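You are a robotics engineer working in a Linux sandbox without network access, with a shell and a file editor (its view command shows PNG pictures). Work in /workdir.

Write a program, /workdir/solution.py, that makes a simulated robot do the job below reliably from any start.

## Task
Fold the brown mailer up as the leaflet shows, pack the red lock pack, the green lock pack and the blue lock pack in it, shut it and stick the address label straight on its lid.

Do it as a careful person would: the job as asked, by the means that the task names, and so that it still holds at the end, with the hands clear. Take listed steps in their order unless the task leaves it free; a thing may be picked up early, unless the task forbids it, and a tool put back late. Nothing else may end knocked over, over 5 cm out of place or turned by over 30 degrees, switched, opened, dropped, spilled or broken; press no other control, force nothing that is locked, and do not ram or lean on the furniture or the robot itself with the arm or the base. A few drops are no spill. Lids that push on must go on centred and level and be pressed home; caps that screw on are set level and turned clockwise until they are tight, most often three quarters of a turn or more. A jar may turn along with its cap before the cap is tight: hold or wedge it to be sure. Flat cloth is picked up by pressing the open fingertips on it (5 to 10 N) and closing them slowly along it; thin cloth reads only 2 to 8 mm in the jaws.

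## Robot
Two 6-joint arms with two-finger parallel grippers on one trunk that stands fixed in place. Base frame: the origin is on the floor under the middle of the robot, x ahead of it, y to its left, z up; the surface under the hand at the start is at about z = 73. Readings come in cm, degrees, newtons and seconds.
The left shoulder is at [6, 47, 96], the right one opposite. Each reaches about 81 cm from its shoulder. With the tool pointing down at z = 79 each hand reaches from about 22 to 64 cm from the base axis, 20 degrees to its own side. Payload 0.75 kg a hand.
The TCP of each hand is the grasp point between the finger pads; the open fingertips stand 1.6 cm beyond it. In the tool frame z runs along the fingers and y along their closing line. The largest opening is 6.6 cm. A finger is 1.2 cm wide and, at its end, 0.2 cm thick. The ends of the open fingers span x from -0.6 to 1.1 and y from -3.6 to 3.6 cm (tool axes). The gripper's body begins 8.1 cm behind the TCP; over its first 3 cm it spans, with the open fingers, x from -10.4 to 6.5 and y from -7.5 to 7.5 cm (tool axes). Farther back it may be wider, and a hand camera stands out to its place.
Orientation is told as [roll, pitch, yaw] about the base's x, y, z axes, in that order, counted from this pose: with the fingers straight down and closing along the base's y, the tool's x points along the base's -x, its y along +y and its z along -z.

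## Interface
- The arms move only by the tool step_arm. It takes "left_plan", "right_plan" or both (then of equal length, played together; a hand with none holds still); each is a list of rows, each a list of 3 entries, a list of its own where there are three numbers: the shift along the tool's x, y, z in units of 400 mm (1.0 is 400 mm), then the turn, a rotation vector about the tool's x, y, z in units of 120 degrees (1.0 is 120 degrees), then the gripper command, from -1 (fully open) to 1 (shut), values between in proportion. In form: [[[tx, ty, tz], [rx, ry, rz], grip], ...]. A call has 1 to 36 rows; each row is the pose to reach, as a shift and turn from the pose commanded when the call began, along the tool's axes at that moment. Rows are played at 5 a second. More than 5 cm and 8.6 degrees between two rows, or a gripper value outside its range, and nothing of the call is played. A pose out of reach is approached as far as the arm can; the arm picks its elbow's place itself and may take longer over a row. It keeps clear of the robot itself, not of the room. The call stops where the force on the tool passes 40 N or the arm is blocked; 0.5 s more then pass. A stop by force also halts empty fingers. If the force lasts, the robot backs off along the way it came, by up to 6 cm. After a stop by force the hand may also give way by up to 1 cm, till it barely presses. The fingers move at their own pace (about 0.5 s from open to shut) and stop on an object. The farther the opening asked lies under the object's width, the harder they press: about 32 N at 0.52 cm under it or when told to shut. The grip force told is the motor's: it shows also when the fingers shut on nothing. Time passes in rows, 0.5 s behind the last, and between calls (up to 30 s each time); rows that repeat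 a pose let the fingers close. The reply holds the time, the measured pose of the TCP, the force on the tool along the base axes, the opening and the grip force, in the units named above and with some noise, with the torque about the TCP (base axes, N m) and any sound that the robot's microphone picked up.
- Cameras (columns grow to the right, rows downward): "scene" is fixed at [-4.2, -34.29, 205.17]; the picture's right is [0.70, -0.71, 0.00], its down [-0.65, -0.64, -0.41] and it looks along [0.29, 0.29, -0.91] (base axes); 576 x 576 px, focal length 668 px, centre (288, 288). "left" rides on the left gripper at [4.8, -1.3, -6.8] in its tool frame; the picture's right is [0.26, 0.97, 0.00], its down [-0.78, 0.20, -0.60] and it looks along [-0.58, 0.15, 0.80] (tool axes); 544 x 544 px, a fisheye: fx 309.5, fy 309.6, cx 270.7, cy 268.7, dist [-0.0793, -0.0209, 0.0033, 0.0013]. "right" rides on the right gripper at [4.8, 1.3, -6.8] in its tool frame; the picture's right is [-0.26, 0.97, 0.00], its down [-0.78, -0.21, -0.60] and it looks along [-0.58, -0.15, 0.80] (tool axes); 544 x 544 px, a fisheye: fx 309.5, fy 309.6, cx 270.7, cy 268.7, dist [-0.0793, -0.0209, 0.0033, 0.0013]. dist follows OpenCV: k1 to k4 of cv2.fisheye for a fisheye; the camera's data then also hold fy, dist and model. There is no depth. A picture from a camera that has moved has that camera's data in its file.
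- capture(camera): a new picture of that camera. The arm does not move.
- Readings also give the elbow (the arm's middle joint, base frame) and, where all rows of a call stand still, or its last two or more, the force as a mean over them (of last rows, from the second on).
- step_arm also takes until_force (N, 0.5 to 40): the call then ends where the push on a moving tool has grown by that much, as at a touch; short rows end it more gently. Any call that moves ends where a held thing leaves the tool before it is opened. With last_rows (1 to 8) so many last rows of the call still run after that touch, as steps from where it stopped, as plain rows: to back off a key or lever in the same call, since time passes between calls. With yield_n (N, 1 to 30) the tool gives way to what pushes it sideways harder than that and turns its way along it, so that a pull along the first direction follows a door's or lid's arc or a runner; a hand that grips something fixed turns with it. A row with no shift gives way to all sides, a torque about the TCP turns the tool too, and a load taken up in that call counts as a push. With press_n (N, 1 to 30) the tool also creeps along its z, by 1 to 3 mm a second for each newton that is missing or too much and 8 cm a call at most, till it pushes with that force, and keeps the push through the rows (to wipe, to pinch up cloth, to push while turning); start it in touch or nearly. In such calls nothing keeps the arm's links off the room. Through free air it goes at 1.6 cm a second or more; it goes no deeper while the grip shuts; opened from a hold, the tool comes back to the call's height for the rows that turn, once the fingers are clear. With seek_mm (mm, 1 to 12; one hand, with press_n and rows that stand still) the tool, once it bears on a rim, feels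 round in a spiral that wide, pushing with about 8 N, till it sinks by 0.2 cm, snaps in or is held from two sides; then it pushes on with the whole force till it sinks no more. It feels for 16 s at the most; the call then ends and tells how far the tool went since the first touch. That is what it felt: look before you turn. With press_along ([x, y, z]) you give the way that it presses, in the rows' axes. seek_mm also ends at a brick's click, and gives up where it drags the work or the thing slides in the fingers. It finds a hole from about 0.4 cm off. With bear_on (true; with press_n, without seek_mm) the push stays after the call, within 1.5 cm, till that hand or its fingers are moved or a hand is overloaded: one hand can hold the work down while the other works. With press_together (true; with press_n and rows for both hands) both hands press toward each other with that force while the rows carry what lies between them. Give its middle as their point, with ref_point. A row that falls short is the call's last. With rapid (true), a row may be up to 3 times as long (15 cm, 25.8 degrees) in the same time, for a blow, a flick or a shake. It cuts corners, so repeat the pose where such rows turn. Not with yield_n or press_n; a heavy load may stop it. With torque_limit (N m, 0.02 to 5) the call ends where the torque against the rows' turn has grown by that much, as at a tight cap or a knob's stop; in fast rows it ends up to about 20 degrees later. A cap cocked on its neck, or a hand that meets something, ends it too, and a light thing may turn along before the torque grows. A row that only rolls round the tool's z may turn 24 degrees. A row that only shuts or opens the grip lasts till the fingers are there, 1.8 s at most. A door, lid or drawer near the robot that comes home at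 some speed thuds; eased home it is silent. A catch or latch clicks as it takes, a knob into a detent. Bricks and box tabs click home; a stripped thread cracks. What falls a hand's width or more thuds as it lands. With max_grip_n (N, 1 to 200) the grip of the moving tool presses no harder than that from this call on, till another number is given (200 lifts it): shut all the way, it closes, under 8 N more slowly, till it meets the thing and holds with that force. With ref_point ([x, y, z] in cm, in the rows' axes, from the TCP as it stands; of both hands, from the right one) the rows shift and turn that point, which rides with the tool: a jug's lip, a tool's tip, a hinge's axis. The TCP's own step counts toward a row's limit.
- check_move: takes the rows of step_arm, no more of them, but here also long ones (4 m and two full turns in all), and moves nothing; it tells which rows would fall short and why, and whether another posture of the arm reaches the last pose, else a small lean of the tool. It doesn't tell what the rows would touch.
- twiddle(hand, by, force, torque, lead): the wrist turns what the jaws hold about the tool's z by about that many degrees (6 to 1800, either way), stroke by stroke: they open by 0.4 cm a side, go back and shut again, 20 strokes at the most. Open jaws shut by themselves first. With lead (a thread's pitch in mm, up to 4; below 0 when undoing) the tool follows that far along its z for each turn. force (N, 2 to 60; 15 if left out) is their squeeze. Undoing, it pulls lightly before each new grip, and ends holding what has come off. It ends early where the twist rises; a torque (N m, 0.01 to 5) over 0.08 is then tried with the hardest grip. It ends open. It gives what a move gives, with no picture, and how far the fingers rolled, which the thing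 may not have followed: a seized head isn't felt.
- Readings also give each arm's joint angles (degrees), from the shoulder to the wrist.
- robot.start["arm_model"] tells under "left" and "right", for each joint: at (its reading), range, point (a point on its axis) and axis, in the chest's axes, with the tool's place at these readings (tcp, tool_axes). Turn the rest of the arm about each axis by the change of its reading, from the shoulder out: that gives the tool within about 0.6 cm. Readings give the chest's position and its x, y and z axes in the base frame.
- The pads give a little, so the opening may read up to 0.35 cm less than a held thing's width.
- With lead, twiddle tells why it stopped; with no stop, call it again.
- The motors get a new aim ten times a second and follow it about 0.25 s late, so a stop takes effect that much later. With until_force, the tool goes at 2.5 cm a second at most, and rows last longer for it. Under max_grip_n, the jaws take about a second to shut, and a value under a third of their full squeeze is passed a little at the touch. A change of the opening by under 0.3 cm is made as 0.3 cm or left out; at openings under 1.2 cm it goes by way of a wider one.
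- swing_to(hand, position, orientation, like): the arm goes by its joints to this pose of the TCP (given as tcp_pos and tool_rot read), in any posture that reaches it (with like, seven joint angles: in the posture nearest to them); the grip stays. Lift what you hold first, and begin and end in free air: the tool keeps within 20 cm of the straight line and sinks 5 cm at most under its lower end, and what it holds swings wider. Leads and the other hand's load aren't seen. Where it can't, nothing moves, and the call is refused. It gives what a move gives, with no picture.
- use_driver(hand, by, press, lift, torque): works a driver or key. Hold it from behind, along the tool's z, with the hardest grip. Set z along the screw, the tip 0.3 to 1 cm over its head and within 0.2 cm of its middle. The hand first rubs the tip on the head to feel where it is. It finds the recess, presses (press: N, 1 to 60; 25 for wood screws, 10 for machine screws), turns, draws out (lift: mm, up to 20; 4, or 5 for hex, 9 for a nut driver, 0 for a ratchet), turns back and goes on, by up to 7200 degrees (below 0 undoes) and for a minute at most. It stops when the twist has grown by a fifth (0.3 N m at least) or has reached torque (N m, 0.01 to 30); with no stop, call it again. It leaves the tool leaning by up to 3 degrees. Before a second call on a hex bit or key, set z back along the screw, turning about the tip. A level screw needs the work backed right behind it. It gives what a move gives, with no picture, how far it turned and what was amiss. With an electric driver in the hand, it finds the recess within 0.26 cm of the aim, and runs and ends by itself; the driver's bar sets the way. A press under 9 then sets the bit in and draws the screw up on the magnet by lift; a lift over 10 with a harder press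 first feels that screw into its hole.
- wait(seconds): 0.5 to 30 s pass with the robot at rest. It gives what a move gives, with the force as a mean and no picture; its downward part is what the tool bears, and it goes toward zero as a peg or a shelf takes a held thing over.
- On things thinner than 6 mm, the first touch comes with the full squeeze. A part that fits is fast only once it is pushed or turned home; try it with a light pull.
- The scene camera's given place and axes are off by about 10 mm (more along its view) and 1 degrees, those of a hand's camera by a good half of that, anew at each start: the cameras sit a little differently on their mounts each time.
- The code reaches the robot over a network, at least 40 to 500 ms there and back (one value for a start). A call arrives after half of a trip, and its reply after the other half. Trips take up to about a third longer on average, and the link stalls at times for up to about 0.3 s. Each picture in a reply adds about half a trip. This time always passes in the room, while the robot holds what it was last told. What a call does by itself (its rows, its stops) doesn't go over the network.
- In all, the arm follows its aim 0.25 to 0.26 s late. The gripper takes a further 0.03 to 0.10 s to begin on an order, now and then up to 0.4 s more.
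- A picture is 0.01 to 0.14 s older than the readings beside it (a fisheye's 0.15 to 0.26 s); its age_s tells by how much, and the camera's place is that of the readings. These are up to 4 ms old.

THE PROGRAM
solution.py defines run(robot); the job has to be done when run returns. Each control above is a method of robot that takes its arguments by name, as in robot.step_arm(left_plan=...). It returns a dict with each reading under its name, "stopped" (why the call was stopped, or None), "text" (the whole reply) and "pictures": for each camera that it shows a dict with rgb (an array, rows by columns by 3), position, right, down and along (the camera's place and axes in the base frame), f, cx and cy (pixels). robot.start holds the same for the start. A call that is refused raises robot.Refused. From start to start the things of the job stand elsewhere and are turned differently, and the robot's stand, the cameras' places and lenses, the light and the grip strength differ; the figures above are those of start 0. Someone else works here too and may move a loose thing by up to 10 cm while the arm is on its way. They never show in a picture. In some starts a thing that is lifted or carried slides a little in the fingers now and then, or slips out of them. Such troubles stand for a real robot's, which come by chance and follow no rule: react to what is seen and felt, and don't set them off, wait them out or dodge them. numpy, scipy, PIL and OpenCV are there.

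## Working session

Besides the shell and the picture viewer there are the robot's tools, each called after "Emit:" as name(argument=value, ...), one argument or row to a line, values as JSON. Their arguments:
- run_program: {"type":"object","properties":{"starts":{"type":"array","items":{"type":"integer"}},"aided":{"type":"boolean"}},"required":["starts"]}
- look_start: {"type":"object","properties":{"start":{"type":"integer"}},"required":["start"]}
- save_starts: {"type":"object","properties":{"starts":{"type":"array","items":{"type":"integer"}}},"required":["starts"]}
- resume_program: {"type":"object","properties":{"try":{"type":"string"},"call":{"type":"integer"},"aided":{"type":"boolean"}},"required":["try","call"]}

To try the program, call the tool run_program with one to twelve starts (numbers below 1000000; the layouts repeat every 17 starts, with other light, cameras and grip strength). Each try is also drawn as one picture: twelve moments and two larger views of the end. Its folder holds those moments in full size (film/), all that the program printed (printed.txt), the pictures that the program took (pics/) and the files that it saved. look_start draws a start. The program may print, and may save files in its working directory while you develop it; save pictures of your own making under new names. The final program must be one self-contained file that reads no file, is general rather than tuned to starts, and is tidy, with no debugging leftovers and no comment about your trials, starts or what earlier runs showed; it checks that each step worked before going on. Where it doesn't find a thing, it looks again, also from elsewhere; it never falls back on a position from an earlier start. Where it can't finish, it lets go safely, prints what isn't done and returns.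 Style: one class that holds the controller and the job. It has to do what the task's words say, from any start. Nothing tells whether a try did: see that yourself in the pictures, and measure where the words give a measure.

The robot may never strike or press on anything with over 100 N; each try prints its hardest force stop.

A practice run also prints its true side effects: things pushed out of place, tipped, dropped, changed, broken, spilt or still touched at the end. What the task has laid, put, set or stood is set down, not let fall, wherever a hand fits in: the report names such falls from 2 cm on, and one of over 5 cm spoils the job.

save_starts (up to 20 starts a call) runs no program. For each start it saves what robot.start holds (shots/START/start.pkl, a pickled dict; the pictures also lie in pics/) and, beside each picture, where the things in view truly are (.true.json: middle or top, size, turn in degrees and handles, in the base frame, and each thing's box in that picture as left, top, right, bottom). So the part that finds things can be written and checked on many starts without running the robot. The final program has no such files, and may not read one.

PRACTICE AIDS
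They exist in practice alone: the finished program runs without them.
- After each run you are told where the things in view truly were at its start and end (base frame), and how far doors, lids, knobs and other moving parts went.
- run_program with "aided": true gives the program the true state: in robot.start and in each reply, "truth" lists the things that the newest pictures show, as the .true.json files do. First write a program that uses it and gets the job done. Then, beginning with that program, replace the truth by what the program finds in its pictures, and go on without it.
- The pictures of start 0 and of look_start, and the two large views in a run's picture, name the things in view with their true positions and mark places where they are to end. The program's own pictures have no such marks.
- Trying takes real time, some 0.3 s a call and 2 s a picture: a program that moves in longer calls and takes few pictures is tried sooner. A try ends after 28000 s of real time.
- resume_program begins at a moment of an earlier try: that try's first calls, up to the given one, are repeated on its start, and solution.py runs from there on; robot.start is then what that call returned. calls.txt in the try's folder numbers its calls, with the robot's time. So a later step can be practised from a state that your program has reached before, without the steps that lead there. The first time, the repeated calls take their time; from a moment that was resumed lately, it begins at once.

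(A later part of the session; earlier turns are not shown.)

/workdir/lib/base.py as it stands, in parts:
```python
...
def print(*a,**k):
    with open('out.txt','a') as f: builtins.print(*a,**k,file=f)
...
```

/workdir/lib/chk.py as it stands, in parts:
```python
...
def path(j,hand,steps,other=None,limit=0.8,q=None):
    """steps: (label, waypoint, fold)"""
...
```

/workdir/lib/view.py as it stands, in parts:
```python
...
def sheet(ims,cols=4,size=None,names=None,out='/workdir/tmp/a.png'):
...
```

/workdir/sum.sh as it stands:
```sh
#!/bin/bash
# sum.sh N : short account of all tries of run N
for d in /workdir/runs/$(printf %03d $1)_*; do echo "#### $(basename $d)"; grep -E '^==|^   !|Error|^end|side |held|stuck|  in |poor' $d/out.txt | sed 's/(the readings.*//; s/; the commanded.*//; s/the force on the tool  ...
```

```bash
cd /workdir; ./sum.sh 95 | cut -c1-330 | grep -v 'heard: click'
```

```text
#### 095_start1
survey@20 clear_table@58 raise_lid@96 fold_front@143 t=322.8 12:01
   !154 [352.7] stopped in row 6 (left hand):  at 41 N 
fold_back@197 open_sides@244 fold_left_ears@263 t=616.9 12:08
   side left clicks 0 [0.74 0.67]
fold_left_side@290 t=676.8 12:10
FailedError the box could not be taken hold of
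end @320 t=719.0
#### 095_start11
survey@24 clear_table@57 raise_lid@89 t=182.6 11:58
   !102 [221.0] stopped in row 2 (right hand): the held thing left the tool
KeyError: 'right'
end @103 t=222.0
#### 095_start14
survey@22 clear_table@48 raise_lid@79 fold_front@126 fold_back@183 open_sides@217 fold_left_ears@236 t=586.3 12:08
   !254 [629.9] stopped in row 6 (left hand):  at 51 N 
   !256 [632.5] stopped in row 4 (left hand):  at 50 N 
   !258 [636.1] stopped in row 8 (left hand):  at 45 N 
   !260 [638.5] stopped in row 3 (left hand):  at 47 N 
   side left clicks 0 [0.63 0.7 ]
   !280 [681.2] stopped in row 6 (left hand):  at 47 N 
   !282 [684.0] stopped in row 4 (left hand):  at 48 N 
   !284 [688.4] stopped in row 9 (left hand):  at 40 N 
   !286 [690.7] stopped in row 3 (left hand):  at 50 N 
   side left clicks 0 [0.62 0.71]
   side left clicks False [0.66 0.74]
FailedError the left side could not be rolled in
end @315 t=745.7
#### 095_start15
survey@20 t=34.0 11:55
FailedError the red pack could not be picked up
end @63 t=125.3
#### 095_start19
survey@20 clear_table@58 raise_lid@90 fold_front@125 fold_back@152 t=353.8 12:02
   !170 [399.4] stopped in row 2 (right hand):  at 40 N 
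open_sides@186 fold_left_ears@205 t=480.6 12:04
   side left clicks 2 [0.84 0.54]
fold_left_side@230 fold_right_ears@248 t=576.9 12:07
   side right clicks 2 [0.84 0.69]
fold_right_side@274 t=628.1 12:09
  in (([ 0.83, -2.78,  0.3 ]), (179.6849089535334))
  in (([0.83, 3.46, 0.3 ]), (-0.43403096897050686))
  in (([0.37, 0.58, 2.3 ]), (-0.32145717217311787))
pack@345 crease_lid@381 t=831.3 12:14
FailedError the lid does not stay shut
end @421 t=891.6
#### 095_start22
survey@22 clear_table@59 raise_lid@92 fold_front@139 fold_back@192 open_sides@227 fold_left_ears@246 t=563.7 12:07
   side left clicks 2 [0.8  0.57]
fold_left_side@271 fold_right_ears@291 t=660.5 12:10
   side right clicks 2 [0.9  0.82]
fold_right_side@316 t=708.6 12:11
  in (([ 0.64, -2.45,  0.3 ]), (0.6350265511153255))
  in (([1.16, 3.18, 0.3 ]), (179.65770675659064))
  in (([0.49, 0.31, 2.3 ]), (-0.3296235076525091))
pack@373 crease_lid@410 t=880.9 12:16
   poor look 0.19607843137254902
   !433 [926.9] right hand out of reach, row 1 (row 1: the arm would meet the robot's body; short by 0.4 cm and 1.0 degrees)
shut@471 t=976.0 12:19
   held None
   held (([0.73, 0.06, 0.03]), ([-2.17,  0.87,  0.16]))
   stuck [ 0.02 -2.39  6.82] -1.174323819214847
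stick_label@538 t=1078.7 12:22
end @541 t=1078.7
#### 095_start23
survey@22 clear_table@53 raise_lid@91 fold_front@126 fold_back@154 open_sides@177 fold_left_ears@196 t=431.0 12:04
   !213 [469.9] stopped in row 5 (left hand):  at 47 N 
   !215 [472.3] stopped in row 3 (left hand):  at 47 N 
   !217 [475.3] stopped in row 7 (left hand):  at 42 N 
   !219 [477.4] stopped in row 3 (left hand):  at 46 N 
   side left clicks 0 [0.61 0.63]
   !238 [515.5] stopped in row 6 (left hand):  at 46 N 
   !240 [517.7] stopped in row 3 (left hand):  at 48 N 
   !242 [521.4] stopped in row 8 (left hand):  at 41 N 
   !244 [523.4] stopped in row 3 (left hand):  at 50 N 
   side left clicks 0 [0.67 0.63]
fold_left_side@251 t=535.2 12:07
   poor look 0.5218446601941747
   poor look 0.5254237288135594
   poor look 0.5061728395061729
FailedError the mailer was lost from sight
end @272 t=553.8
#### 095_start26
survey@24 clear_table@59 raise_lid@90 t=154.2 11:58
   !92 [161.0] stopped in row 10 (right hand):  at 40 N 
fold_front@132 t=271.4 12:00
   !145 [302.0] stopped in row 4 (left hand):  at 40 N 
   !176 [376.3] stopped in row 3 (left hand):  at 40 N 
   !178 [379.3] stopped in row 6 (left hand):  at 40 N 
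   !180 [382.5] stopped in row 7 (left hand):  at 40 N 
   !182 [385.4] stopped in row 7 (left hand):  at 40 N 
   !184 [388.7] stopped in row 8 (left hand):  at 40 N 
fold_back@195 open_sides@232 fold_left_ears@251 t=541.9 12:07
   side left clicks 0 [0.56 0.64]
   !292 [637.5] stopped in row 6 (left hand):  at 40 N 
   !294 [640.1] stopped in row 5 (left hand):  at 48 N 
   !296 [644.3] stopped in row 13 (left hand):  at 40 N 
   !298 [646.5] stopped in row 4 (left hand):  at 40 N 
   side left clicks 0 [0.68 0.58]
fold_left_side@305 t=658.3 12:11
   poor look 0.3394736842105263
   poor look 0.4421965317919075
   poor look 0.4393063583815029
FailedError the mailer was lost from sight
end @324 t=675.8
#### 095_start29
survey@22 clear_table@59 raise_lid@89 fold_front@124 fold_back@152 open_sides@175 fold_left_ears@194 t=454.0 12:04
   side left clicks 2 [0.88 0.66]
fold_left_side@220 fold_right_ears@238 t=555.2 12:07
   side right clicks 2 [0.88 0.79]
fold_right_side@263 t=606.6 12:09
  in (([ 1.11, -2.59,  0.3 ]), (179.34914136225626))
  in (([1.06, 3.09, 0.3 ]), (179.40070419522456))
  in (([0.99, 0.38, 2.3 ]), (-0.4020920920536654))
pack@318 crease_lid@354 t=778.4 12:14
FailedError the lid does not stay shut
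end @396 t=843.3
#### 095_start3
survey@20 clear_table@44 raise_lid@80 fold_front@115 t=269.0 12:00
   !149 [358.3] stopped in row 10 (left hand): the held thing left the tool
KeyError: 'left'
end @150 t=359.7
#### 095_start7
survey@22 t=28.1 11:54
   !34 [47.1] heard: thud
clear_table@75 raise_lid@115 fold_front@169 fold_back@196 open_sides@231 fold_left_ears@250 t=546.7 12:06
   !270 [589.0] stopped in row 6 (left hand):  at 40 N 
   !272 [591.4] stopped in row 4 (left hand):  at 44 N 
   !274 [595.4] stopped in row 12 (left hand):  at 40 N 
   !276 [597.6] stopped in row 4 (left hand):  at 46 N 
   side left clicks 0 [0.56 0.61]
   side left clicks False [0.51 0.64]
   !310 [672.6] stopped in row 6 (left hand):  at 40 N 
   !312 [675.1] stopped in row 4 (left hand):  at 42 N 
   !314 [679.0] stopped in row 11 (left hand):  at 40 N 
   !316 [681.2] stopped in row 3 (left hand):  at 51 N 
   side left clicks 0 [0.58 0.63]
FailedError the left side could not be rolled in
end @330 t=696.1
#### 095_start8
FailedError the green pack was not found
end @33 t=39.3
```

```bash
cd /workdir; for s in 23 14 7 1 26 29 19 22; do echo "## $s"; sed -n '/== open_sides/,/side left/p' runs/095_start$s/out.txt | grep -v '^   ?' | grep -v '^   !' | sed 's/np.float64//g' | grep -E 'look|\[7.3|\[9\. |\[5.3|side|pic' | tail -9 | cut -c1-200; done
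```

```text
## 23
  pic46 : Lback ear 144, Rtop 1, Rinner 13, Rfront ear -26, Lfront ear 81, back 87, Rback ear -32 | box 37.4 1.1 73.1 -2.0 tilt 0
  look48 [37.4  0.9] -2.4 err [ 0.  -0.2 -0.4] good 671/795 Lfront ear 75/77 Lback ear 75/78 front 82/None back 84/None lid -26/None Linner 14/14
  pic49 : Linner 38, Ltop 58, Rfront ear -16, front 92, Louter 90, Lfront ear 90, Lback ear 92, back 81, Rtop 1 | box 37.2 1.4 73.1 -2.0 tilt 0
  [5.3 4.8] l tip [-0.69  5.27  4.94] miss [ 0.12 -0.03  0.15] F [-5.  8.  5.] w 4.61
  pic50 : Linner 60, Ltop 60, Louter 90, Lfront ear 90, Lback ear 101, Rfront ear -16, front 91, back 84, Rtop 1 | box 37.2 1.5 73.1 -2.0 tilt 0
  [7.3 1.3] l tip [-0.81  7.18  1.4 ] miss [-0.01 -0.08  0.1 ] F [ 2. -4.  6.] w 2.69
  [9.  1.6] l tip [-0.74  9.26  1.36] miss [ 0.08  0.3  -0.24] F [  7. -12.  -8.] w 0.84
  pic51 : Louter 90, Linner 111, Lfront ear 90, Ltop 69, Lback ear 90, Rfront ear -17, front 91, Rtop 1, back 84 | box 37.4 1.3 73.2 -2.0 tilt 0
   side left clicks 0 [0.61 0.63]
## 14
  pic51 : Lback ear 144, Rtop 1, Rinner 17, Lfront ear 82, Rfront ear -26, back 87, Rback ear -45 | box 38.5 1.0 73.1 -2.0 tilt 0
  look53 [38.8  1.3] -1.6 err [0.3 0.3 0.4] good 732/855 Lfront ear 73/76 Lback ear 78/80 front 81/None back 86/None lid -29/None Linner 25/25
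  pic54 : Linner 52, Ltop 41, front 92, Rfront ear -15, Louter 90, Lback ear 90, Lfront ear 90, back 83, Rtop 1 | box 38.3 1.1 73.1 -2.0 tilt 0
  [5.3 4.8] l tip [-0.21  5.38  5.21] miss [0.57 0.07 0.4 ] F [-7.  9.  5.] w 4.6
  pic55 : Ltop 57, Linner 61, Louter 90, Lfront ear 90, Lback ear 90, front 92, Rfront ear -15, back 83, Rtop 1 | box 38.3 1.2 73.1 -2.0 tilt 0
  [7.3 1.3] l tip [-0.42  7.19  1.6 ] miss [ 0.35 -0.13  0.29] F [ 2. -4.  4.] w 2.55
  [9.  1.6] l tip [-0.37  9.07  1.52] miss [ 0.42  0.11 -0.09] F [  8. -11.  -9.] w 0.84
  pic56 : Louter 90, Linner 110, Lfront ear 90, Ltop 70, Lback ear 90, front 91, Rfront ear -15, Rtop 1, back 83 | box 38.4 1.0 73.2 -2.0 tilt 0
   side left clicks 0 [0.63 0.7 ]
## 7
  pic57 : Lback ear 148, Rtop 1, Rinner 13, Lfront ear 86, Rfront ear -26, back 82, Rback ear -27 | box 38.3 0.4 73.1 -4.0 tilt 0
  look59 [39.   0.3] -3.1 err [ 0.7 -0.1  0.9] good 668/772 Lfront ear 67/70 Lback ear 78/80 front 82/None back 81/None lid -29/-29 Linner 16/17
  pic60 : Linner 38, Rfront ear -7, Ltop 52, front 90, Router 1, Louter 90, Lfront ear 90, Lback ear 93, Rtop 1, back 80 | box 38.7 0.7 73.1 -6.0 tilt 0
  [5.3 4.8] l tip [-0.51  5.32  5.08] miss [0.29 0.01 0.27] F [-6.  9.  5.] w 4.6
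  pic61 : Ltop 62, Linner 54, Louter 90, Lfront ear 90, Rfront ear -7, Lback ear 99, front 91, Router 1, Rtop 1, back 81 | box 38.7 0.7 73.1 -6.0 tilt 0
  [7.3 1.3] l tip [-0.5   7.19  1.62] miss [ 0.27 -0.12  0.31] F [ 2. -3.  5.] w 2.58
  [9.  1.6] l tip [-0.54  9.29  1.47] miss [ 0.27  0.32 -0.13] F [  9. -12.  -8.] w 0.83
  pic62 : Louter 90, Linner 112, Lfront ear 90, Ltop 68, Lback ear 90, Rfront ear -7, front 91, Rtop 1, back 82 | box 38.7 0.4 73.2 -5.0 tilt 0
   side left clicks 0 [0.56 0.61]
## 1
  pic55 : Lback ear 130, Rtop 1, Rinner 14, Lfront ear 83, Rfront ear -31, back 89, Ltop -1, Rback ear -45 | box 39.4 1.0 73.1 1.0 tilt 0
  look57 [39.4  1.2] 0.6 err [ 0.   0.  -0.4] good 752/827 Lfront ear 67/65 Lback ear 72/71 front 80/None back 88/None lid -29/None Linner 19/19
  pic58 : Rfront ear -12, front 92, Router 1, Lfront ear 67, Lback ear 71, back 87, Rtop 1, lid -30, Lwing 11, Louter 1 | box 39.4 1.4 73.1 1.0 tilt 0
  [5.3 4.8] l tip [-0.68  5.42  4.53] miss [ 0.14  0.1  -0.27] F [-6.  8.  2.] w 4.56
  pic59 : Lfront ear 84, Lback ear 71, Rfront ear -12, front 92, Router 1, Ltop 8, back 87, Rtop 1, Linner 38 | box 39.4 1.5 73.1 1.0 tilt 0
  [7.3 1.3] l tip [-0.95  7.49  1.  ] miss [-0.14  0.27 -0.29] F [ 0. -2.  3.] w 2.76
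  [9.  1.6] l tip [-0.88  9.27  1.08] miss [-0.07  0.32 -0.52] F [  6. -10.  -3.] w 0.19
  pic60 : Lfront ear 90, Louter 1, Lback ear 71, Rfront ear -12, front 92, Ltop 8, Linner 38, Rtop 1, back 87 | box 39.5 1.4 73.2 1.0 tilt 0
   side left clicks 0 [0.74 0.67]
## 26
  pic53 : Lback ear 128, Rtop 2, Rinner 17, Lfront ear 91, Rfront ear -29, back 86, Ltop -2, Rback ear -33, front 79 | box 39.0 -0.5 73.2 -2.0 tilt 0
  look55 [38.8 -0.7] -1.5 err [-0.  -0.5  0.5] good 756/826 Lfront ear 62/64 Lback ear 68/69 front 78/None back 84/None lid -29/-30 Linner 18/20
  pic56 : Rfront ear -9, front 91, Lfront ear 66, Lback ear 69, back 83, Rtop 1, lid -29, Louter 3, Lwing 16 | box 39.1 0.2 73.1 -2.0 tilt 0
  [5.3 4.8] l tip [-0.9   5.28  4.64] miss [-0.07 -0.02 -0.15] F [-6.  9.  1.] w 4.59
  pic57 : Lfront ear 88, Rfront ear -9, Lback ear 69, front 91, Louter 3, Ltop 17, Rtop 1, back 83, Linner 28 | box 39.1 0.2 73.1 -2.0 tilt 0
  [7.3 1.3] l tip [-0.82  7.47  1.09] miss [-0.02  0.12 -0.2 ] F [ 0. -2.  3.] w 2.52
  [9.  1.6] l tip [-0.68  9.31  1.07] miss [ 0.13  0.33 -0.53] F [ 6. -9. -3.] w 0.18
  pic58 : Lfront ear 91, Louter 3, Lback ear 69, Rfront ear -9, front 92, Ltop 17, Linner 28, Rtop 1, back 82 | box 39.2 -0.1 73.2 -2.0 tilt 0
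   side left clicks 0 [0.56 0.64]
## 29
  pic45 : Lback ear 145, Rtop 1, Rinner 17, Lfront ear 80, Rfront ear -31, back 87, Rback ear -36 | box 37.7 1.5 73.1 -1.0 tilt 0
  look47 [37.9  1.4] -1.0 err [ 0.2 -0.1 -0. ] good 733/806 Lfront ear 78/80 Lback ear 76/80 front 83/None back 84/None lid -26/None Linner 15/15
  pic48 : Linner 35, Ltop 62, front 90, Rfront ear -21, Louter 90, Lfront ear 90, Lback ear 90, back 82, Rtop 1 | box 37.5 1.6 73.1 -1.0 tilt 0
  [5.3 4.8] l tip [-0.56  5.16  5.08] miss [ 0.22 -0.11  0.27] F [-5.  8.  6.] w 4.65
  pic49 : Ltop 68, Linner 52, Louter 90, Lfront ear 90, Lback ear 102, front 90, Rfront ear -23, back 85, Rtop 1 | box 37.5 1.7 73.1 -1.0 tilt 0
  [7.3 1.3] l tip [-0.76  6.87  1.64] miss [ 0.03 -0.41  0.33] F [-1. -1.  8.] w 2.61
  [9.  1.6] l tip [-0.52  8.99  1.74] miss [0.27 0.04 0.14] F [  7. -10.  -4.] w 0.81
  pic50 : Louter 90, Linner 110, Lfront ear 90, Ltop 70, Lback ear 90, front 90, Rfront ear -25, back 86, Rtop 1 | box 37.8 1.6 73.2 -1.0 tilt 0
   side left clicks 2 [0.88 0.66]
## 19
  pic45 : Lback ear 148, Rtop 1, Rinner 21, Rfront ear -26, Lfront ear 82, back 86, Rback ear -34, Lwing 16 | box 37.6 1.4 73.1 -3.0 tilt 0
  look47 [37.6  1.3] -2.3 err [ 0.  -0.1  0.7] good 703/814 Lfront ear 79/82 Lback ear 79/81 front 81/None back 83/None lid -27/None Linner 15/16
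  pic48 : Linner 36, Ltop 56, Rfront ear -17, front 90, Louter 90, Lback ear 91, Lfront ear 90, back 82, Rtop 1 | box 37.3 1.5 73.1 -3.0 tilt 0
  [5.3 4.8] l tip [-0.44  5.32  5.03] miss [ 0.34 -0.01  0.23] F [-6.  8.  3.] w 4.58
  pic49 : Ltop 78, Linner 40, Louter 90, Lfront ear 90, Lback ear 92, Rfront ear -18, front 90, back 83, Rtop 1 | box 37.3 1.5 73.1 -3.0 tilt 0
  [7.3 1.3] l tip [-0.6   7.06  1.6 ] miss [ 0.16 -0.25  0.28] F [ 2. -4.  8.] w 2.57
  [9.  1.6] l tip [-0.4   9.18  1.76] miss [0.39 0.21 0.16] F [ 4. -4. -6.] w 0.81
  pic50 : Louter 90, Linner 110, Lfront ear 90, Ltop 70, Lback ear 90, Rfront ear -21, front 90, Rtop 1, back 86 | box 37.5 1.4 73.1 -3.0 tilt 0
   side left clicks 2 [0.84 0.54]
## 22
  pic52 : Lback ear 147, Rtop 1, Rinner 18, Lfront ear 79, Rfront ear -35, back 84, Rback ear -32 | box 37.2 1.2 73.2 2.0 tilt 0
  look54 [37.3  1. ] 1.5 err [ 0.  -0.2 -0.5] good 658/791 Lfront ear 76/79 Lback ear 76/80 front 84/None back 83/None lid -24/None Linner 17/17
  pic55 : Linner 40, Ltop 58, Rfront ear -19, front 92, Louter 90, Lfront ear 90, Lback ear 92, back 81, Rtop 1 | box 37.2 1.5 73.1 2.0 tilt 0
  [5.3 4.8] l tip [-0.8   5.21  4.94] miss [-0.   -0.07  0.14] F [-4.  8.  6.] w 4.64
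  pic56 : Ltop 61, Linner 57, Louter 90, Lfront ear 90, Lback ear 104, Rfront ear -18, front 91, back 84, Rtop 1 | box 37.3 1.5 73.1 2.0 tilt 0
  [7.3 1.3] l tip [-0.78  7.17  1.54] miss [ 0.01 -0.12  0.23] F [ 1. -4.  8.] w 2.6
  [9.  1.6] l tip [-0.74  9.34  1.66] miss [0.05 0.38 0.06] F [ 4. -6. -5.] w 0.84
  pic57 : Louter 90, Linner 109, Lfront ear 90, Ltop 71, Lback ear 90, Rfront ear -21, front 91, Rtop 1, back 85 | box 37.4 1.4 73.2 2.0 tilt 0
   side left clicks 2 [0.8  0.57]
```

```bash
cd /workdir; sed -n '/== fold_front/,/== fold_left_ears/p' runs/095_start1/out.txt | sed 's/np.float64//g' | cut -c1-200 | grep -v '^   ?'; python3 - <<'E'
import sys; sys.path.insert(0,'lib')
from chk import *
A=view.log('95_1'); B=view.log('95_26')
view.sheet([view.up(A[i],0.75) for i in (55,56,58)]+[view.up(B[i],0.75) for i in (53,54,56)],3,480)
for L,i in ((A,58),(B,56)): print(L[i]['state']['offset'],L[i]['state']['sag'])
E
grep -h -A1 'fold_left_ears @' runs/095_start*/out.txt | grep tip
```

```text
== fold_front @143 t=322.8 12:01
   clamp right [0.36 0.39] 0.2 [(0.37), (0.44)] [-8.6, -5.0, 20.9] [0.04, -0.75, -0.12]
   l tip [ 5.91  7.18 12.38] miss [ 0.43  0.18 -0.07] F [-6.  4.  3.] w 0.22
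  pic36 : Lwing 6, Router 2, lid 5, Rfront ear -32, back 87 | box 38.3 1.6 73.4 0.0 tilt 2
   !154 [352.7] stopped in row 6 (left hand): the force on the tool passed its limit at 41 N (the readings are from after the stop); the commanded pose is now the measured one
   bear 8 2.55 [-0.3, -1.1, 1.3]
   bear 12 0.56 [-9.1, 9.4, 28.0]
   bear 16 0.23 [-3.8, 6.5, 25.8]
   bear 17.8 -0.01 [-5.0, 5.8, 27.1]
   bear 17.8 -0.18 [-4.0, 5.2, 25.4]
   bear 16.4 -0.21 [-1.9, 3.5, 13.6]
   bear 14.7 -0.17 [-5.4, 6.0, 10.3]
  pic37 : Lwing 4, lid -50, Lback ear -35, Lfront ear -32, Rback ear -35 | box 38.2 1.5 73.1 1.0 tilt 0
  look39 [38.1  1.5] 0.8 err [-0.  -0.  -0.2] good 728/816 back 84/None lid -22/None Lback ear -18/-18 Rback ear -19/-18 Lwing 10/11 front 92/None
   clamp right [0.39 0.38] -0.1 [(0.41), (0.4)] [-5.5, -4.4, 25.3] [0.07, 0.3, -0.05]
   l tip [ 5.43  6.92 12.41] miss [-0.04 -0.07 -0.04] F [-6.  4.  4.] w 0.43
  pic40 : Lwing 10, lid -20, Lback ear -18, Rback ear -18, Rfront ear -32, back 104 | box 38.3 1.7 73.1 1.0 tilt 0
   bear 8 1.34 [-6.3, 11.5, 30.8]
   bear 12 0.96 [-6.5, 8.0, 27.4]
   bear 16 0.26 [-1.2, 1.8, 24.5]
   bear 18.1 0.12 [-4.9, 3.8, 26.3]
   bear 19.1 0.1 [-3.7, 1.7, 27.7]
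   bear 19.1 0.08 [-3.8, 2.8, 28.2]
   bear 19.1 0.07 [-4.4, 2.6, 28.5]
  pic41 : Lwing 4, lid -61, Lback ear -79, Lfront ear -32, front 92 | box 38.3 1.7 73.1 1.0 tilt 0
  look43 [38.3  1.8] 1.3 err [-0.   0.1  0.3] good 715/822 back 94/None lid -28/-29 Lback ear -45/-45 Rback ear -45/-45 Lwing 11/11 front 92/None
== fold_back @197 t=462.8 12:04
   roll 44 True 5.83
  look45 [38.4  1.1] 0.9 err [ 0.  -0.  -0.1] good 720/810 Linner 11/13 back 93/None
   roll 44 True 5.64
  look47 [38.4  0.5] 0.5 err [-0.   0.  -0.5] good 761/878 Linner 25/25 back 92/None
   roll 44 False 4.46
  look49 [38.6  1.1] 0.9 err [ 0.   0.  -0.1] good 737/875 Rinner -1/0 back 91/None
   roll 44 True 5.86
  look51 [38.7  1.6] 1.6 err [ 0.  -0.  -0.4] good 719/862 Rinner 14/14 back 90/None
== open_sides @244 t=570.6 12:07
   clamp right [0.36 0.33] -0.4 [(0.38), (0.38)] [-4.8, -4.3, 23.0] [0.13, 0.13, -0.07]
  pic53 : Lfront ear 150, Rtop 1, Rinner 14, Rfront ear -31, front 83, Rback ear -45, back 91 | box 38.8 1.6 73.2 2.0 tilt 0
  pic55 : Lback ear 130, Rtop 1, Rinner 14, Lfront ear 83, Rfront ear -31, back 89, Ltop -1, Rback ear -45 | box 39.4 1.0 73.1 1.0 tilt 0
  look57 [39.4  1.2] 0.6 err [ 0.   0.  -0.4] good 752/827 Lfront ear 67/65 Lback ear 72/71 front 80/None back 88/None lid -29/None Linner 19/19
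== fold_left_ears @263 t=616.9 12:08
{'left': array([ 1.1,  0.3, -0.3, -2.3, -0.5,  1. ]), 'right': array([-0.6,  0.1, -0.5,  2. ,  0.9,  0.5])} {'left': array([0.3, 0.2, 0.2, 0.1, 0.2, 0.4]), 'right': array([-0. ,  0.1,  0.3, -0.1, -0.1, -0. ])}
{'left': array([-1.9,  0.4, -0.8,  5. ,  2. ,  2.5]), 'right': array([ 0.8,  0.5, -0.7, -3.1,  1.2, -0.8])} {'left': array([-0.1,  0.2,  0.1,  0.3,  0. ,  0. ]), 'right': array([ 0. ,  0.2,  0.3, -0.2, -0. , -0.1])}
  [6.9 6.7] l tip [-0.67  6.97  6.51] miss [ 0.13  0.05 -0.21] F [-5.  6.  3.] w 6.6
  [6.9 6.7] l tip [-0.19  7.25  7.09] miss [0.6  0.33 0.38] F [-7.  9.  8.] w 6.59
  [6.9 6.7] l tip [-0.31  7.27  6.97] miss [0.5  0.35 0.25] F [-5. 10.  7.] w 6.56
  [6.9 6.7] l tip [-0.28  7.32  6.75] miss [0.51 0.44 0.03] F [-4.  8.  6.] w 6.57
  [6.9 6.7] l tip [-0.29  7.31  6.95] miss [0.51 0.38 0.24] F [-4.  8.  6.] w 6.59
  [6.9 6.7] l tip [-0.96  6.96  6.5 ] miss [-0.15  0.03 -0.22] F [-5.  8.  2.] w 6.59
  [6.9 6.7] l tip [-0.28  7.14  6.84] miss [0.5  0.23 0.14] F [-5.  7.  6.] w 6.6
  [6.9 6.7] l tip [-0.25  7.18  7.07] miss [0.56 0.26 0.37] F [-6.  9.  5.] w 6.59
```

View /workdir/tmp/a.png

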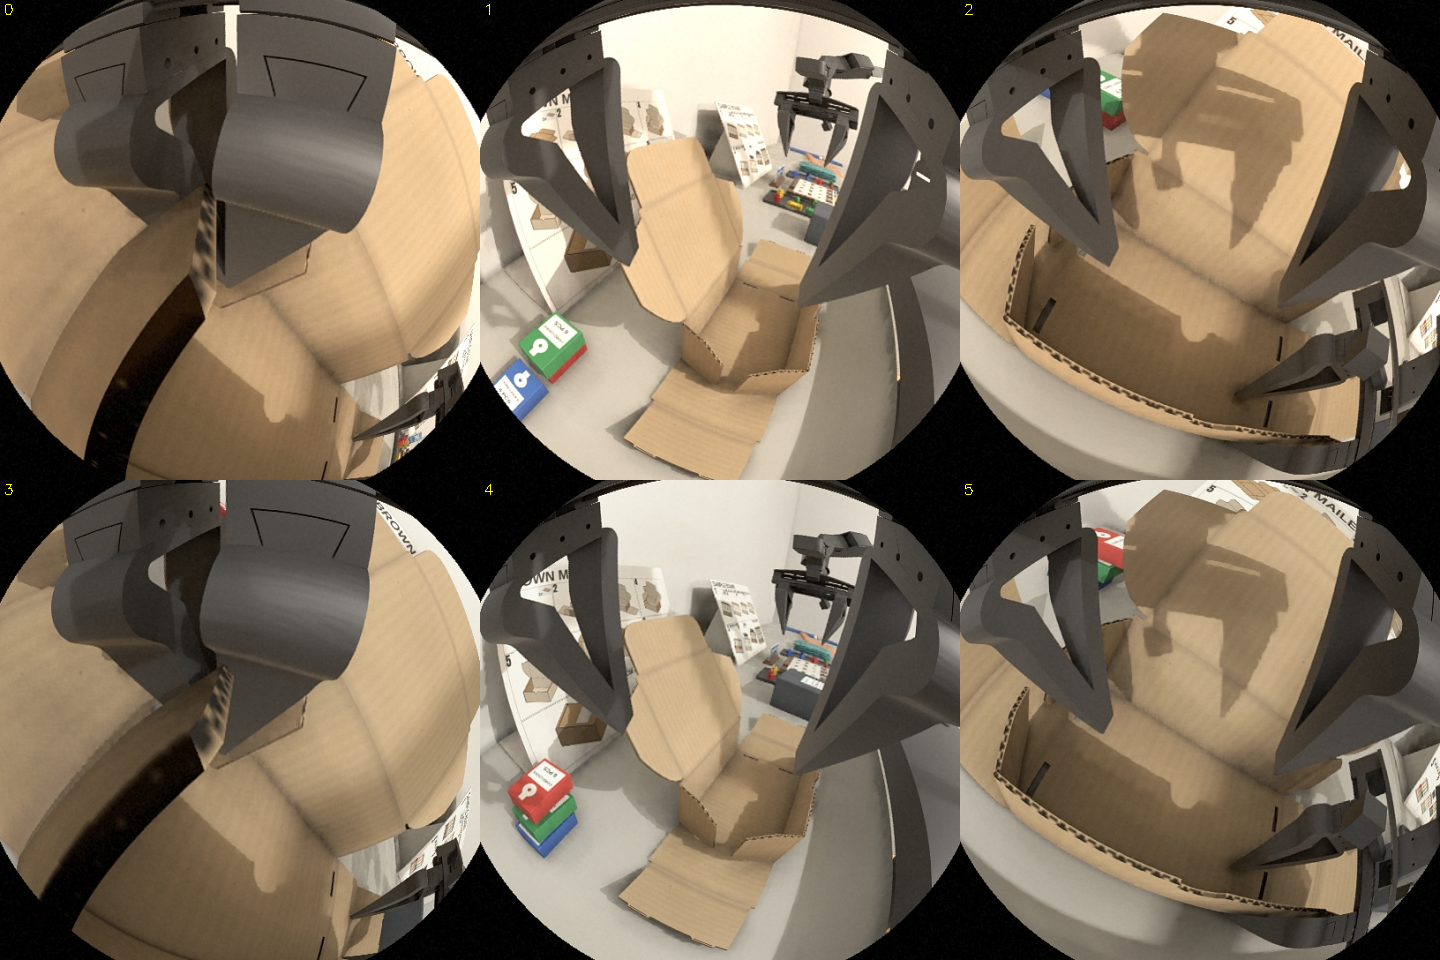

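```bash
cd /workdir; for s in 26 3 14 22; do echo "## $s"; sed -n '/== fold_front/,/== fold_back/p' runs/095_start$s/out.txt | sed 's/np.float64//g; s/the force on the tool passed its limit//; s/(the readings.*//' | cut -c1-170 | grep -v '^   ?' | grep -v clamp | awk '/^   bear/{printf "%s/%s/%s ", $2,$3,$6; b=1; next}{if(b)print ""; b=0; print}' | head -30; done; echo; tail -22 runs/095_start11/out.txt | cut -c1-200 | head -12
```

```text
## 26
== fold_front @132 t=271.4 12:00
   l tip [ 5.69  7.61 11.39] miss [ 0.23  0.58 -1.03] F [-8.  5.  3.] w 0.22
  pic36 : Lwing 5, Router 1, lid 5, Rfront ear -30, back 86 | box 37.2 1.1 73.3 1.0 tilt 1
   !145 [302.0] stopped in row 4 (left hand):  at 40 N 
8/1.37/1.5] 12/0.09/25.0] 12.0/-0.1/22.8] 12.0/-0.25/20.9] 10.0/-0.14/8.2] 8.8/-0.03/9.7] 8.8/0.01/9.5] 
  pic37 : Lwing 3, lid -42, Lback ear -11, Rback ear -11, Lfront ear -30 | box 37.5 1.1 73.1 0.0 tilt 0
  look39 [37.4  0.8] 0.5 err [-0.1 -0.3  0.5] good 668/741 back 76/None lid -17/None Lback ear -5/-6 Rback ear -6/-6 Lwing 10/11 front 91/None
   l tip [ 5.8   7.14 12.48] miss [0.32 0.14 0.04] F [-5.  3.  5.] w 0.41
  pic40 : Lwing 10, lid -12, Rback ear -6, Lback ear -6, Rfront ear -29, back 97 | box 37.5 1.2 73.2 0.0 tilt 0
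8/1.65/31.7] 12/1.39/32.9] 
   !176 [376.3] stopped in row 3 (left hand):  at 40 N 
16/1.52/6.5] 
   !178 [379.3] stopped in row 6 (left hand):  at 40 N 
20/1.44/6.7] 
   !180 [382.5] stopped in row 7 (left hand):  at 40 N 
23/1.3/5.3] 
   !182 [385.4] stopped in row 7 (left hand):  at 40 N 
23/1.09/4.6] 
   !184 [388.7] stopped in row 8 (left hand):  at 40 N 
23/0.53/4.0] 
  pic41 : Lwing 5, lid -54, Lback ear -58, Lfront ear -29, Rback ear -58 | box 37.6 1.1 73.1 0.0 tilt 0
  look43 [37.5  0.8] 0.4 err [-0.1 -0.3  0.4] good 730/838 back 88/None lid -24/None Lback ear -33/-33 Rback ear -33/-33 Lwing 10/11 front 91/None
== fold_back @195 t=417.2 12:04
## 3
== fold_front @115 t=269.0 12:00
   l tip [ 5.7   7.31 12.33] miss [ 0.24  0.3  -0.1 ] F [-6.  4.  2.] w 0.23
  pic33 : Lwing 4, Router 1, lid 4, Rfront ear -22, back 87 | box 37.3 1.8 73.4 -2.0 tilt 1
8/0.87/21.5] 12/0.52/24.6] 16/0.22/27.6] 17.8/-0.03/26.9] 17.8/-0.19/24.2] 16.3/-0.22/10.8] 14.5/-0.17/9.8] 
  pic34 : Lwing 5, lid -49, Lback ear -35, Lfront ear -22, Rback ear -35 | box 37.6 1.8 73.1 -2.0 tilt 0
  look36 [37.6  1.5] -0.9 err [ 0.  -0.3  1.1] good 749/844 back 84/None lid -22/-22 Lback ear -19/-19 Rback ear -19/-19 Lwing 11/12 front 90/None
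   !149 [358.3] stopped in row 10 (left hand): the held thing left the tool; the commanded pose is now the measured one
Traceback (most recent call last):
  File "/workdir/lib/dev.py", line 94, in launch
    try: script(j)
         ~~~~~~^^^
  File "solution.py", line 1881, in script
    f(); j.mark(f.__name__)
    ~^^
  File "solution.py", line 1708, in fold_back
    self.set_back_wall(peak)
    ~~~~~~~~~~~~~~~~~~^^^^^^
  File "solution.py", line 1217, in set_back_wall
    self.move(left=[self.lid_pinch(92, 0, width) for width in (5, 0.3)], pace=1.0, touching=True)
    ~~~~~~~~~^^^^^^^^^^^^^^^^^^^^^^^^^^^^^^^^^^^^^^^^^^^^^^^^^^^^^^^^^^^^^^^^^^^^^^^^^^^^^^^^^^^^
  File "solution.py", line 278, in move
    done = self.play(rows + rows[-1:] * rest, **options)
  File "/workdir/lib/dev.py", line 46, in play
    ok=super().play(rows,*a,**kw)
  File "solution.py", line 339, in play
    return (not idle or self.play([idle], resume - 1)) and self.play(rest, resume - 1, **options)
                        ~~~~~~~~~^^^^^^^^^^^^^^^^^^^^
  File "/workdir/lib/dev.py", line 47, in play
    s.check(rows)
    ~~~~~~~^^^^^^
## 14
== fold_front @126 t=308.1 12:01
   l tip [ 5.93  7.67 11.73] miss [ 0.48  0.64 -0.7 ] F [-3.  3.  4.] w 0.23
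  pic34 : Lwing 3, lid 5, Rfront ear -26, back 85 | box 37.6 1.2 73.2 -1.0 tilt 0
8/0.66/27.1] 12/0.3/26.5] 14.4/0.04/27.9] 14.4/-0.11/25.3] 14.4/-0.33/22.7] 11.8/-0.41/10.3] 8.6/-0.35/7.2] 
  pic35 : Lback ear -41, lid -52, Lfront ear -26, Rback ear -41 | box 37.7 1.2 73.1 -2.0 tilt 0
  look37 [38.   1.5] -1.4 err [0.2 0.3 0.6] good 695/841 back 85/None lid -24/None Lback ear -23/-23 Rback ear -23/-23 Lwing 7/8 front 91/None
   l tip [ 5.48  7.05 12.31] miss [ 0.01  0.05 -0.13] F [-6.  4.  4.] w 0.46
  pic38 : Rinner 1, Lwing 8, Rtop -1, lid -21, Lback ear -23, Rback ear -23, Rfront ear -26, back 103 | box 37.8 1.2 73.2 -2.0 tilt 0
8/1.17/27.0] 12/0.67/23.7] 16/0.14/21.9] 17.1/0.06/22.0] 17.1/0.03/22.4] 17.1/0.02/23.6] 17.1/0.02/23.9] 
  pic39 : Lwing 4, Lback ear -79, Lfront ear -26, lid -60, front 91 | box 37.9 1.2 73.1 -2.0 tilt 0
  look41 [38.2  1.6] -1.5 err [0.3 0.4 0.5] good 703/831 back 94/None lid -27/-28 Lback ear -44/-45 Rback ear -45/-45 Lwing 6/8 front 91/None
== fold_back @183 t=454.5 12:05
## 22
== fold_front @139 t=306.2 12:00
   l tip [ 5.9   7.37 12.49] miss [0.42 0.35 0.04] F [-4.  2.  2.] w 0.23
  pic35 : Lwing 7, Router 1, lid 5, Rfront ear -35, back 86 | box 37.7 1.3 73.3 0.0 tilt 1
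8/0.53/18.4] 12/0.24/20.3] 13.9/0.02/19.7] 13.9/-0.1/17.6] 13.9/-0.18/17.2] 12.4/-0.17/11.0] 11.0/-0.04/4.4] 
  pic36 : Lwing 4, lid -42, Lback ear -19, Rback ear -19, Lfront ear -35 | box 37.6 1.3 73.2 0.0 tilt 0
  look38 [37.3  1.2] -0.0 err [ 0.  -0.1 -1. ] good 592/703 back 81/None lid -18/None Lback ear -10/-10 Rback ear -10/-10 Lwing 10/12 front 93/None
   l tip [ 5.78  6.96 12.57] miss [ 0.3  -0.04  0.12] F [-6.  4.  3.] w 0.46
  pic39 : Lwing 11, lid -15, Rback ear -10, Lback ear -10, Rfront ear -35, back 99 | box 37.3 1.3 73.2 0.0 tilt 0
8/0.96/22.3] 12/0.68/22.9] 16/0.37/23.2] 19.0/0.01/23.8] 19.0/-0.49/17.6] 15.1/-0.32/1.2] 12.5/-0.22/2.0] 
  pic40 : Rinner 1, Lwing 5, lid -52, Router -1, Lback ear -56, Lfront ear -35, Rback ear -56, front 93 | box 37.3 1.3 73.2 0.0 tilt 0
  look42 [37.1  1.2] 0.6 err [ 0.1 -0.1 -0.4] good 668/796 back 88/None lid -23/-24 Lback ear -32/-32 Rback ear -32/-32 Lwing 10/11 front 93/None
== fold_back @192 t=442.3 12:04

  File "solution.py", line 1172, in open_flap
    peak = self.fold[name] + self.roll_up(hand, self.box @ frame(turn([0, 0, yaw])), *catch, **grasp)
                             ~~~~~~~~~~~~^^^^^^^^^^^^^^^^^^^^^^^^^^^^^^^^^^^^^^^^^^^^^^^^^^^^^^^^^^^^
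  File "solution.py", line 1158, in roll_up
    self.move(**{hand: [(at(angle), OPEN, share * force) for share in (0.3, 0)]}, touching=True, max_grip_n=200)
    ~~~~~~~~~^^^^^^^^^^^^^^^^^^^^^^^^^^^^^^^^^^^^^^^^^^^^^^^^^^^^^^^^^^^^^^^^^^^^^^^^^^^^^^^^^^^^^^^^^^^^^^^^^^^
  File "solution.py", line 278, in move
    done = self.play(rows + rows[-1:] * rest, **options)
  File "/workdir/lib/dev.py", line 46, in play
    ok=super().play(rows,*a,**kw)
  File "solution.py", line 339, in play
    return (not idle or self.play([idle], resume - 1)) and self.play(rest, resume - 1, **options)
```

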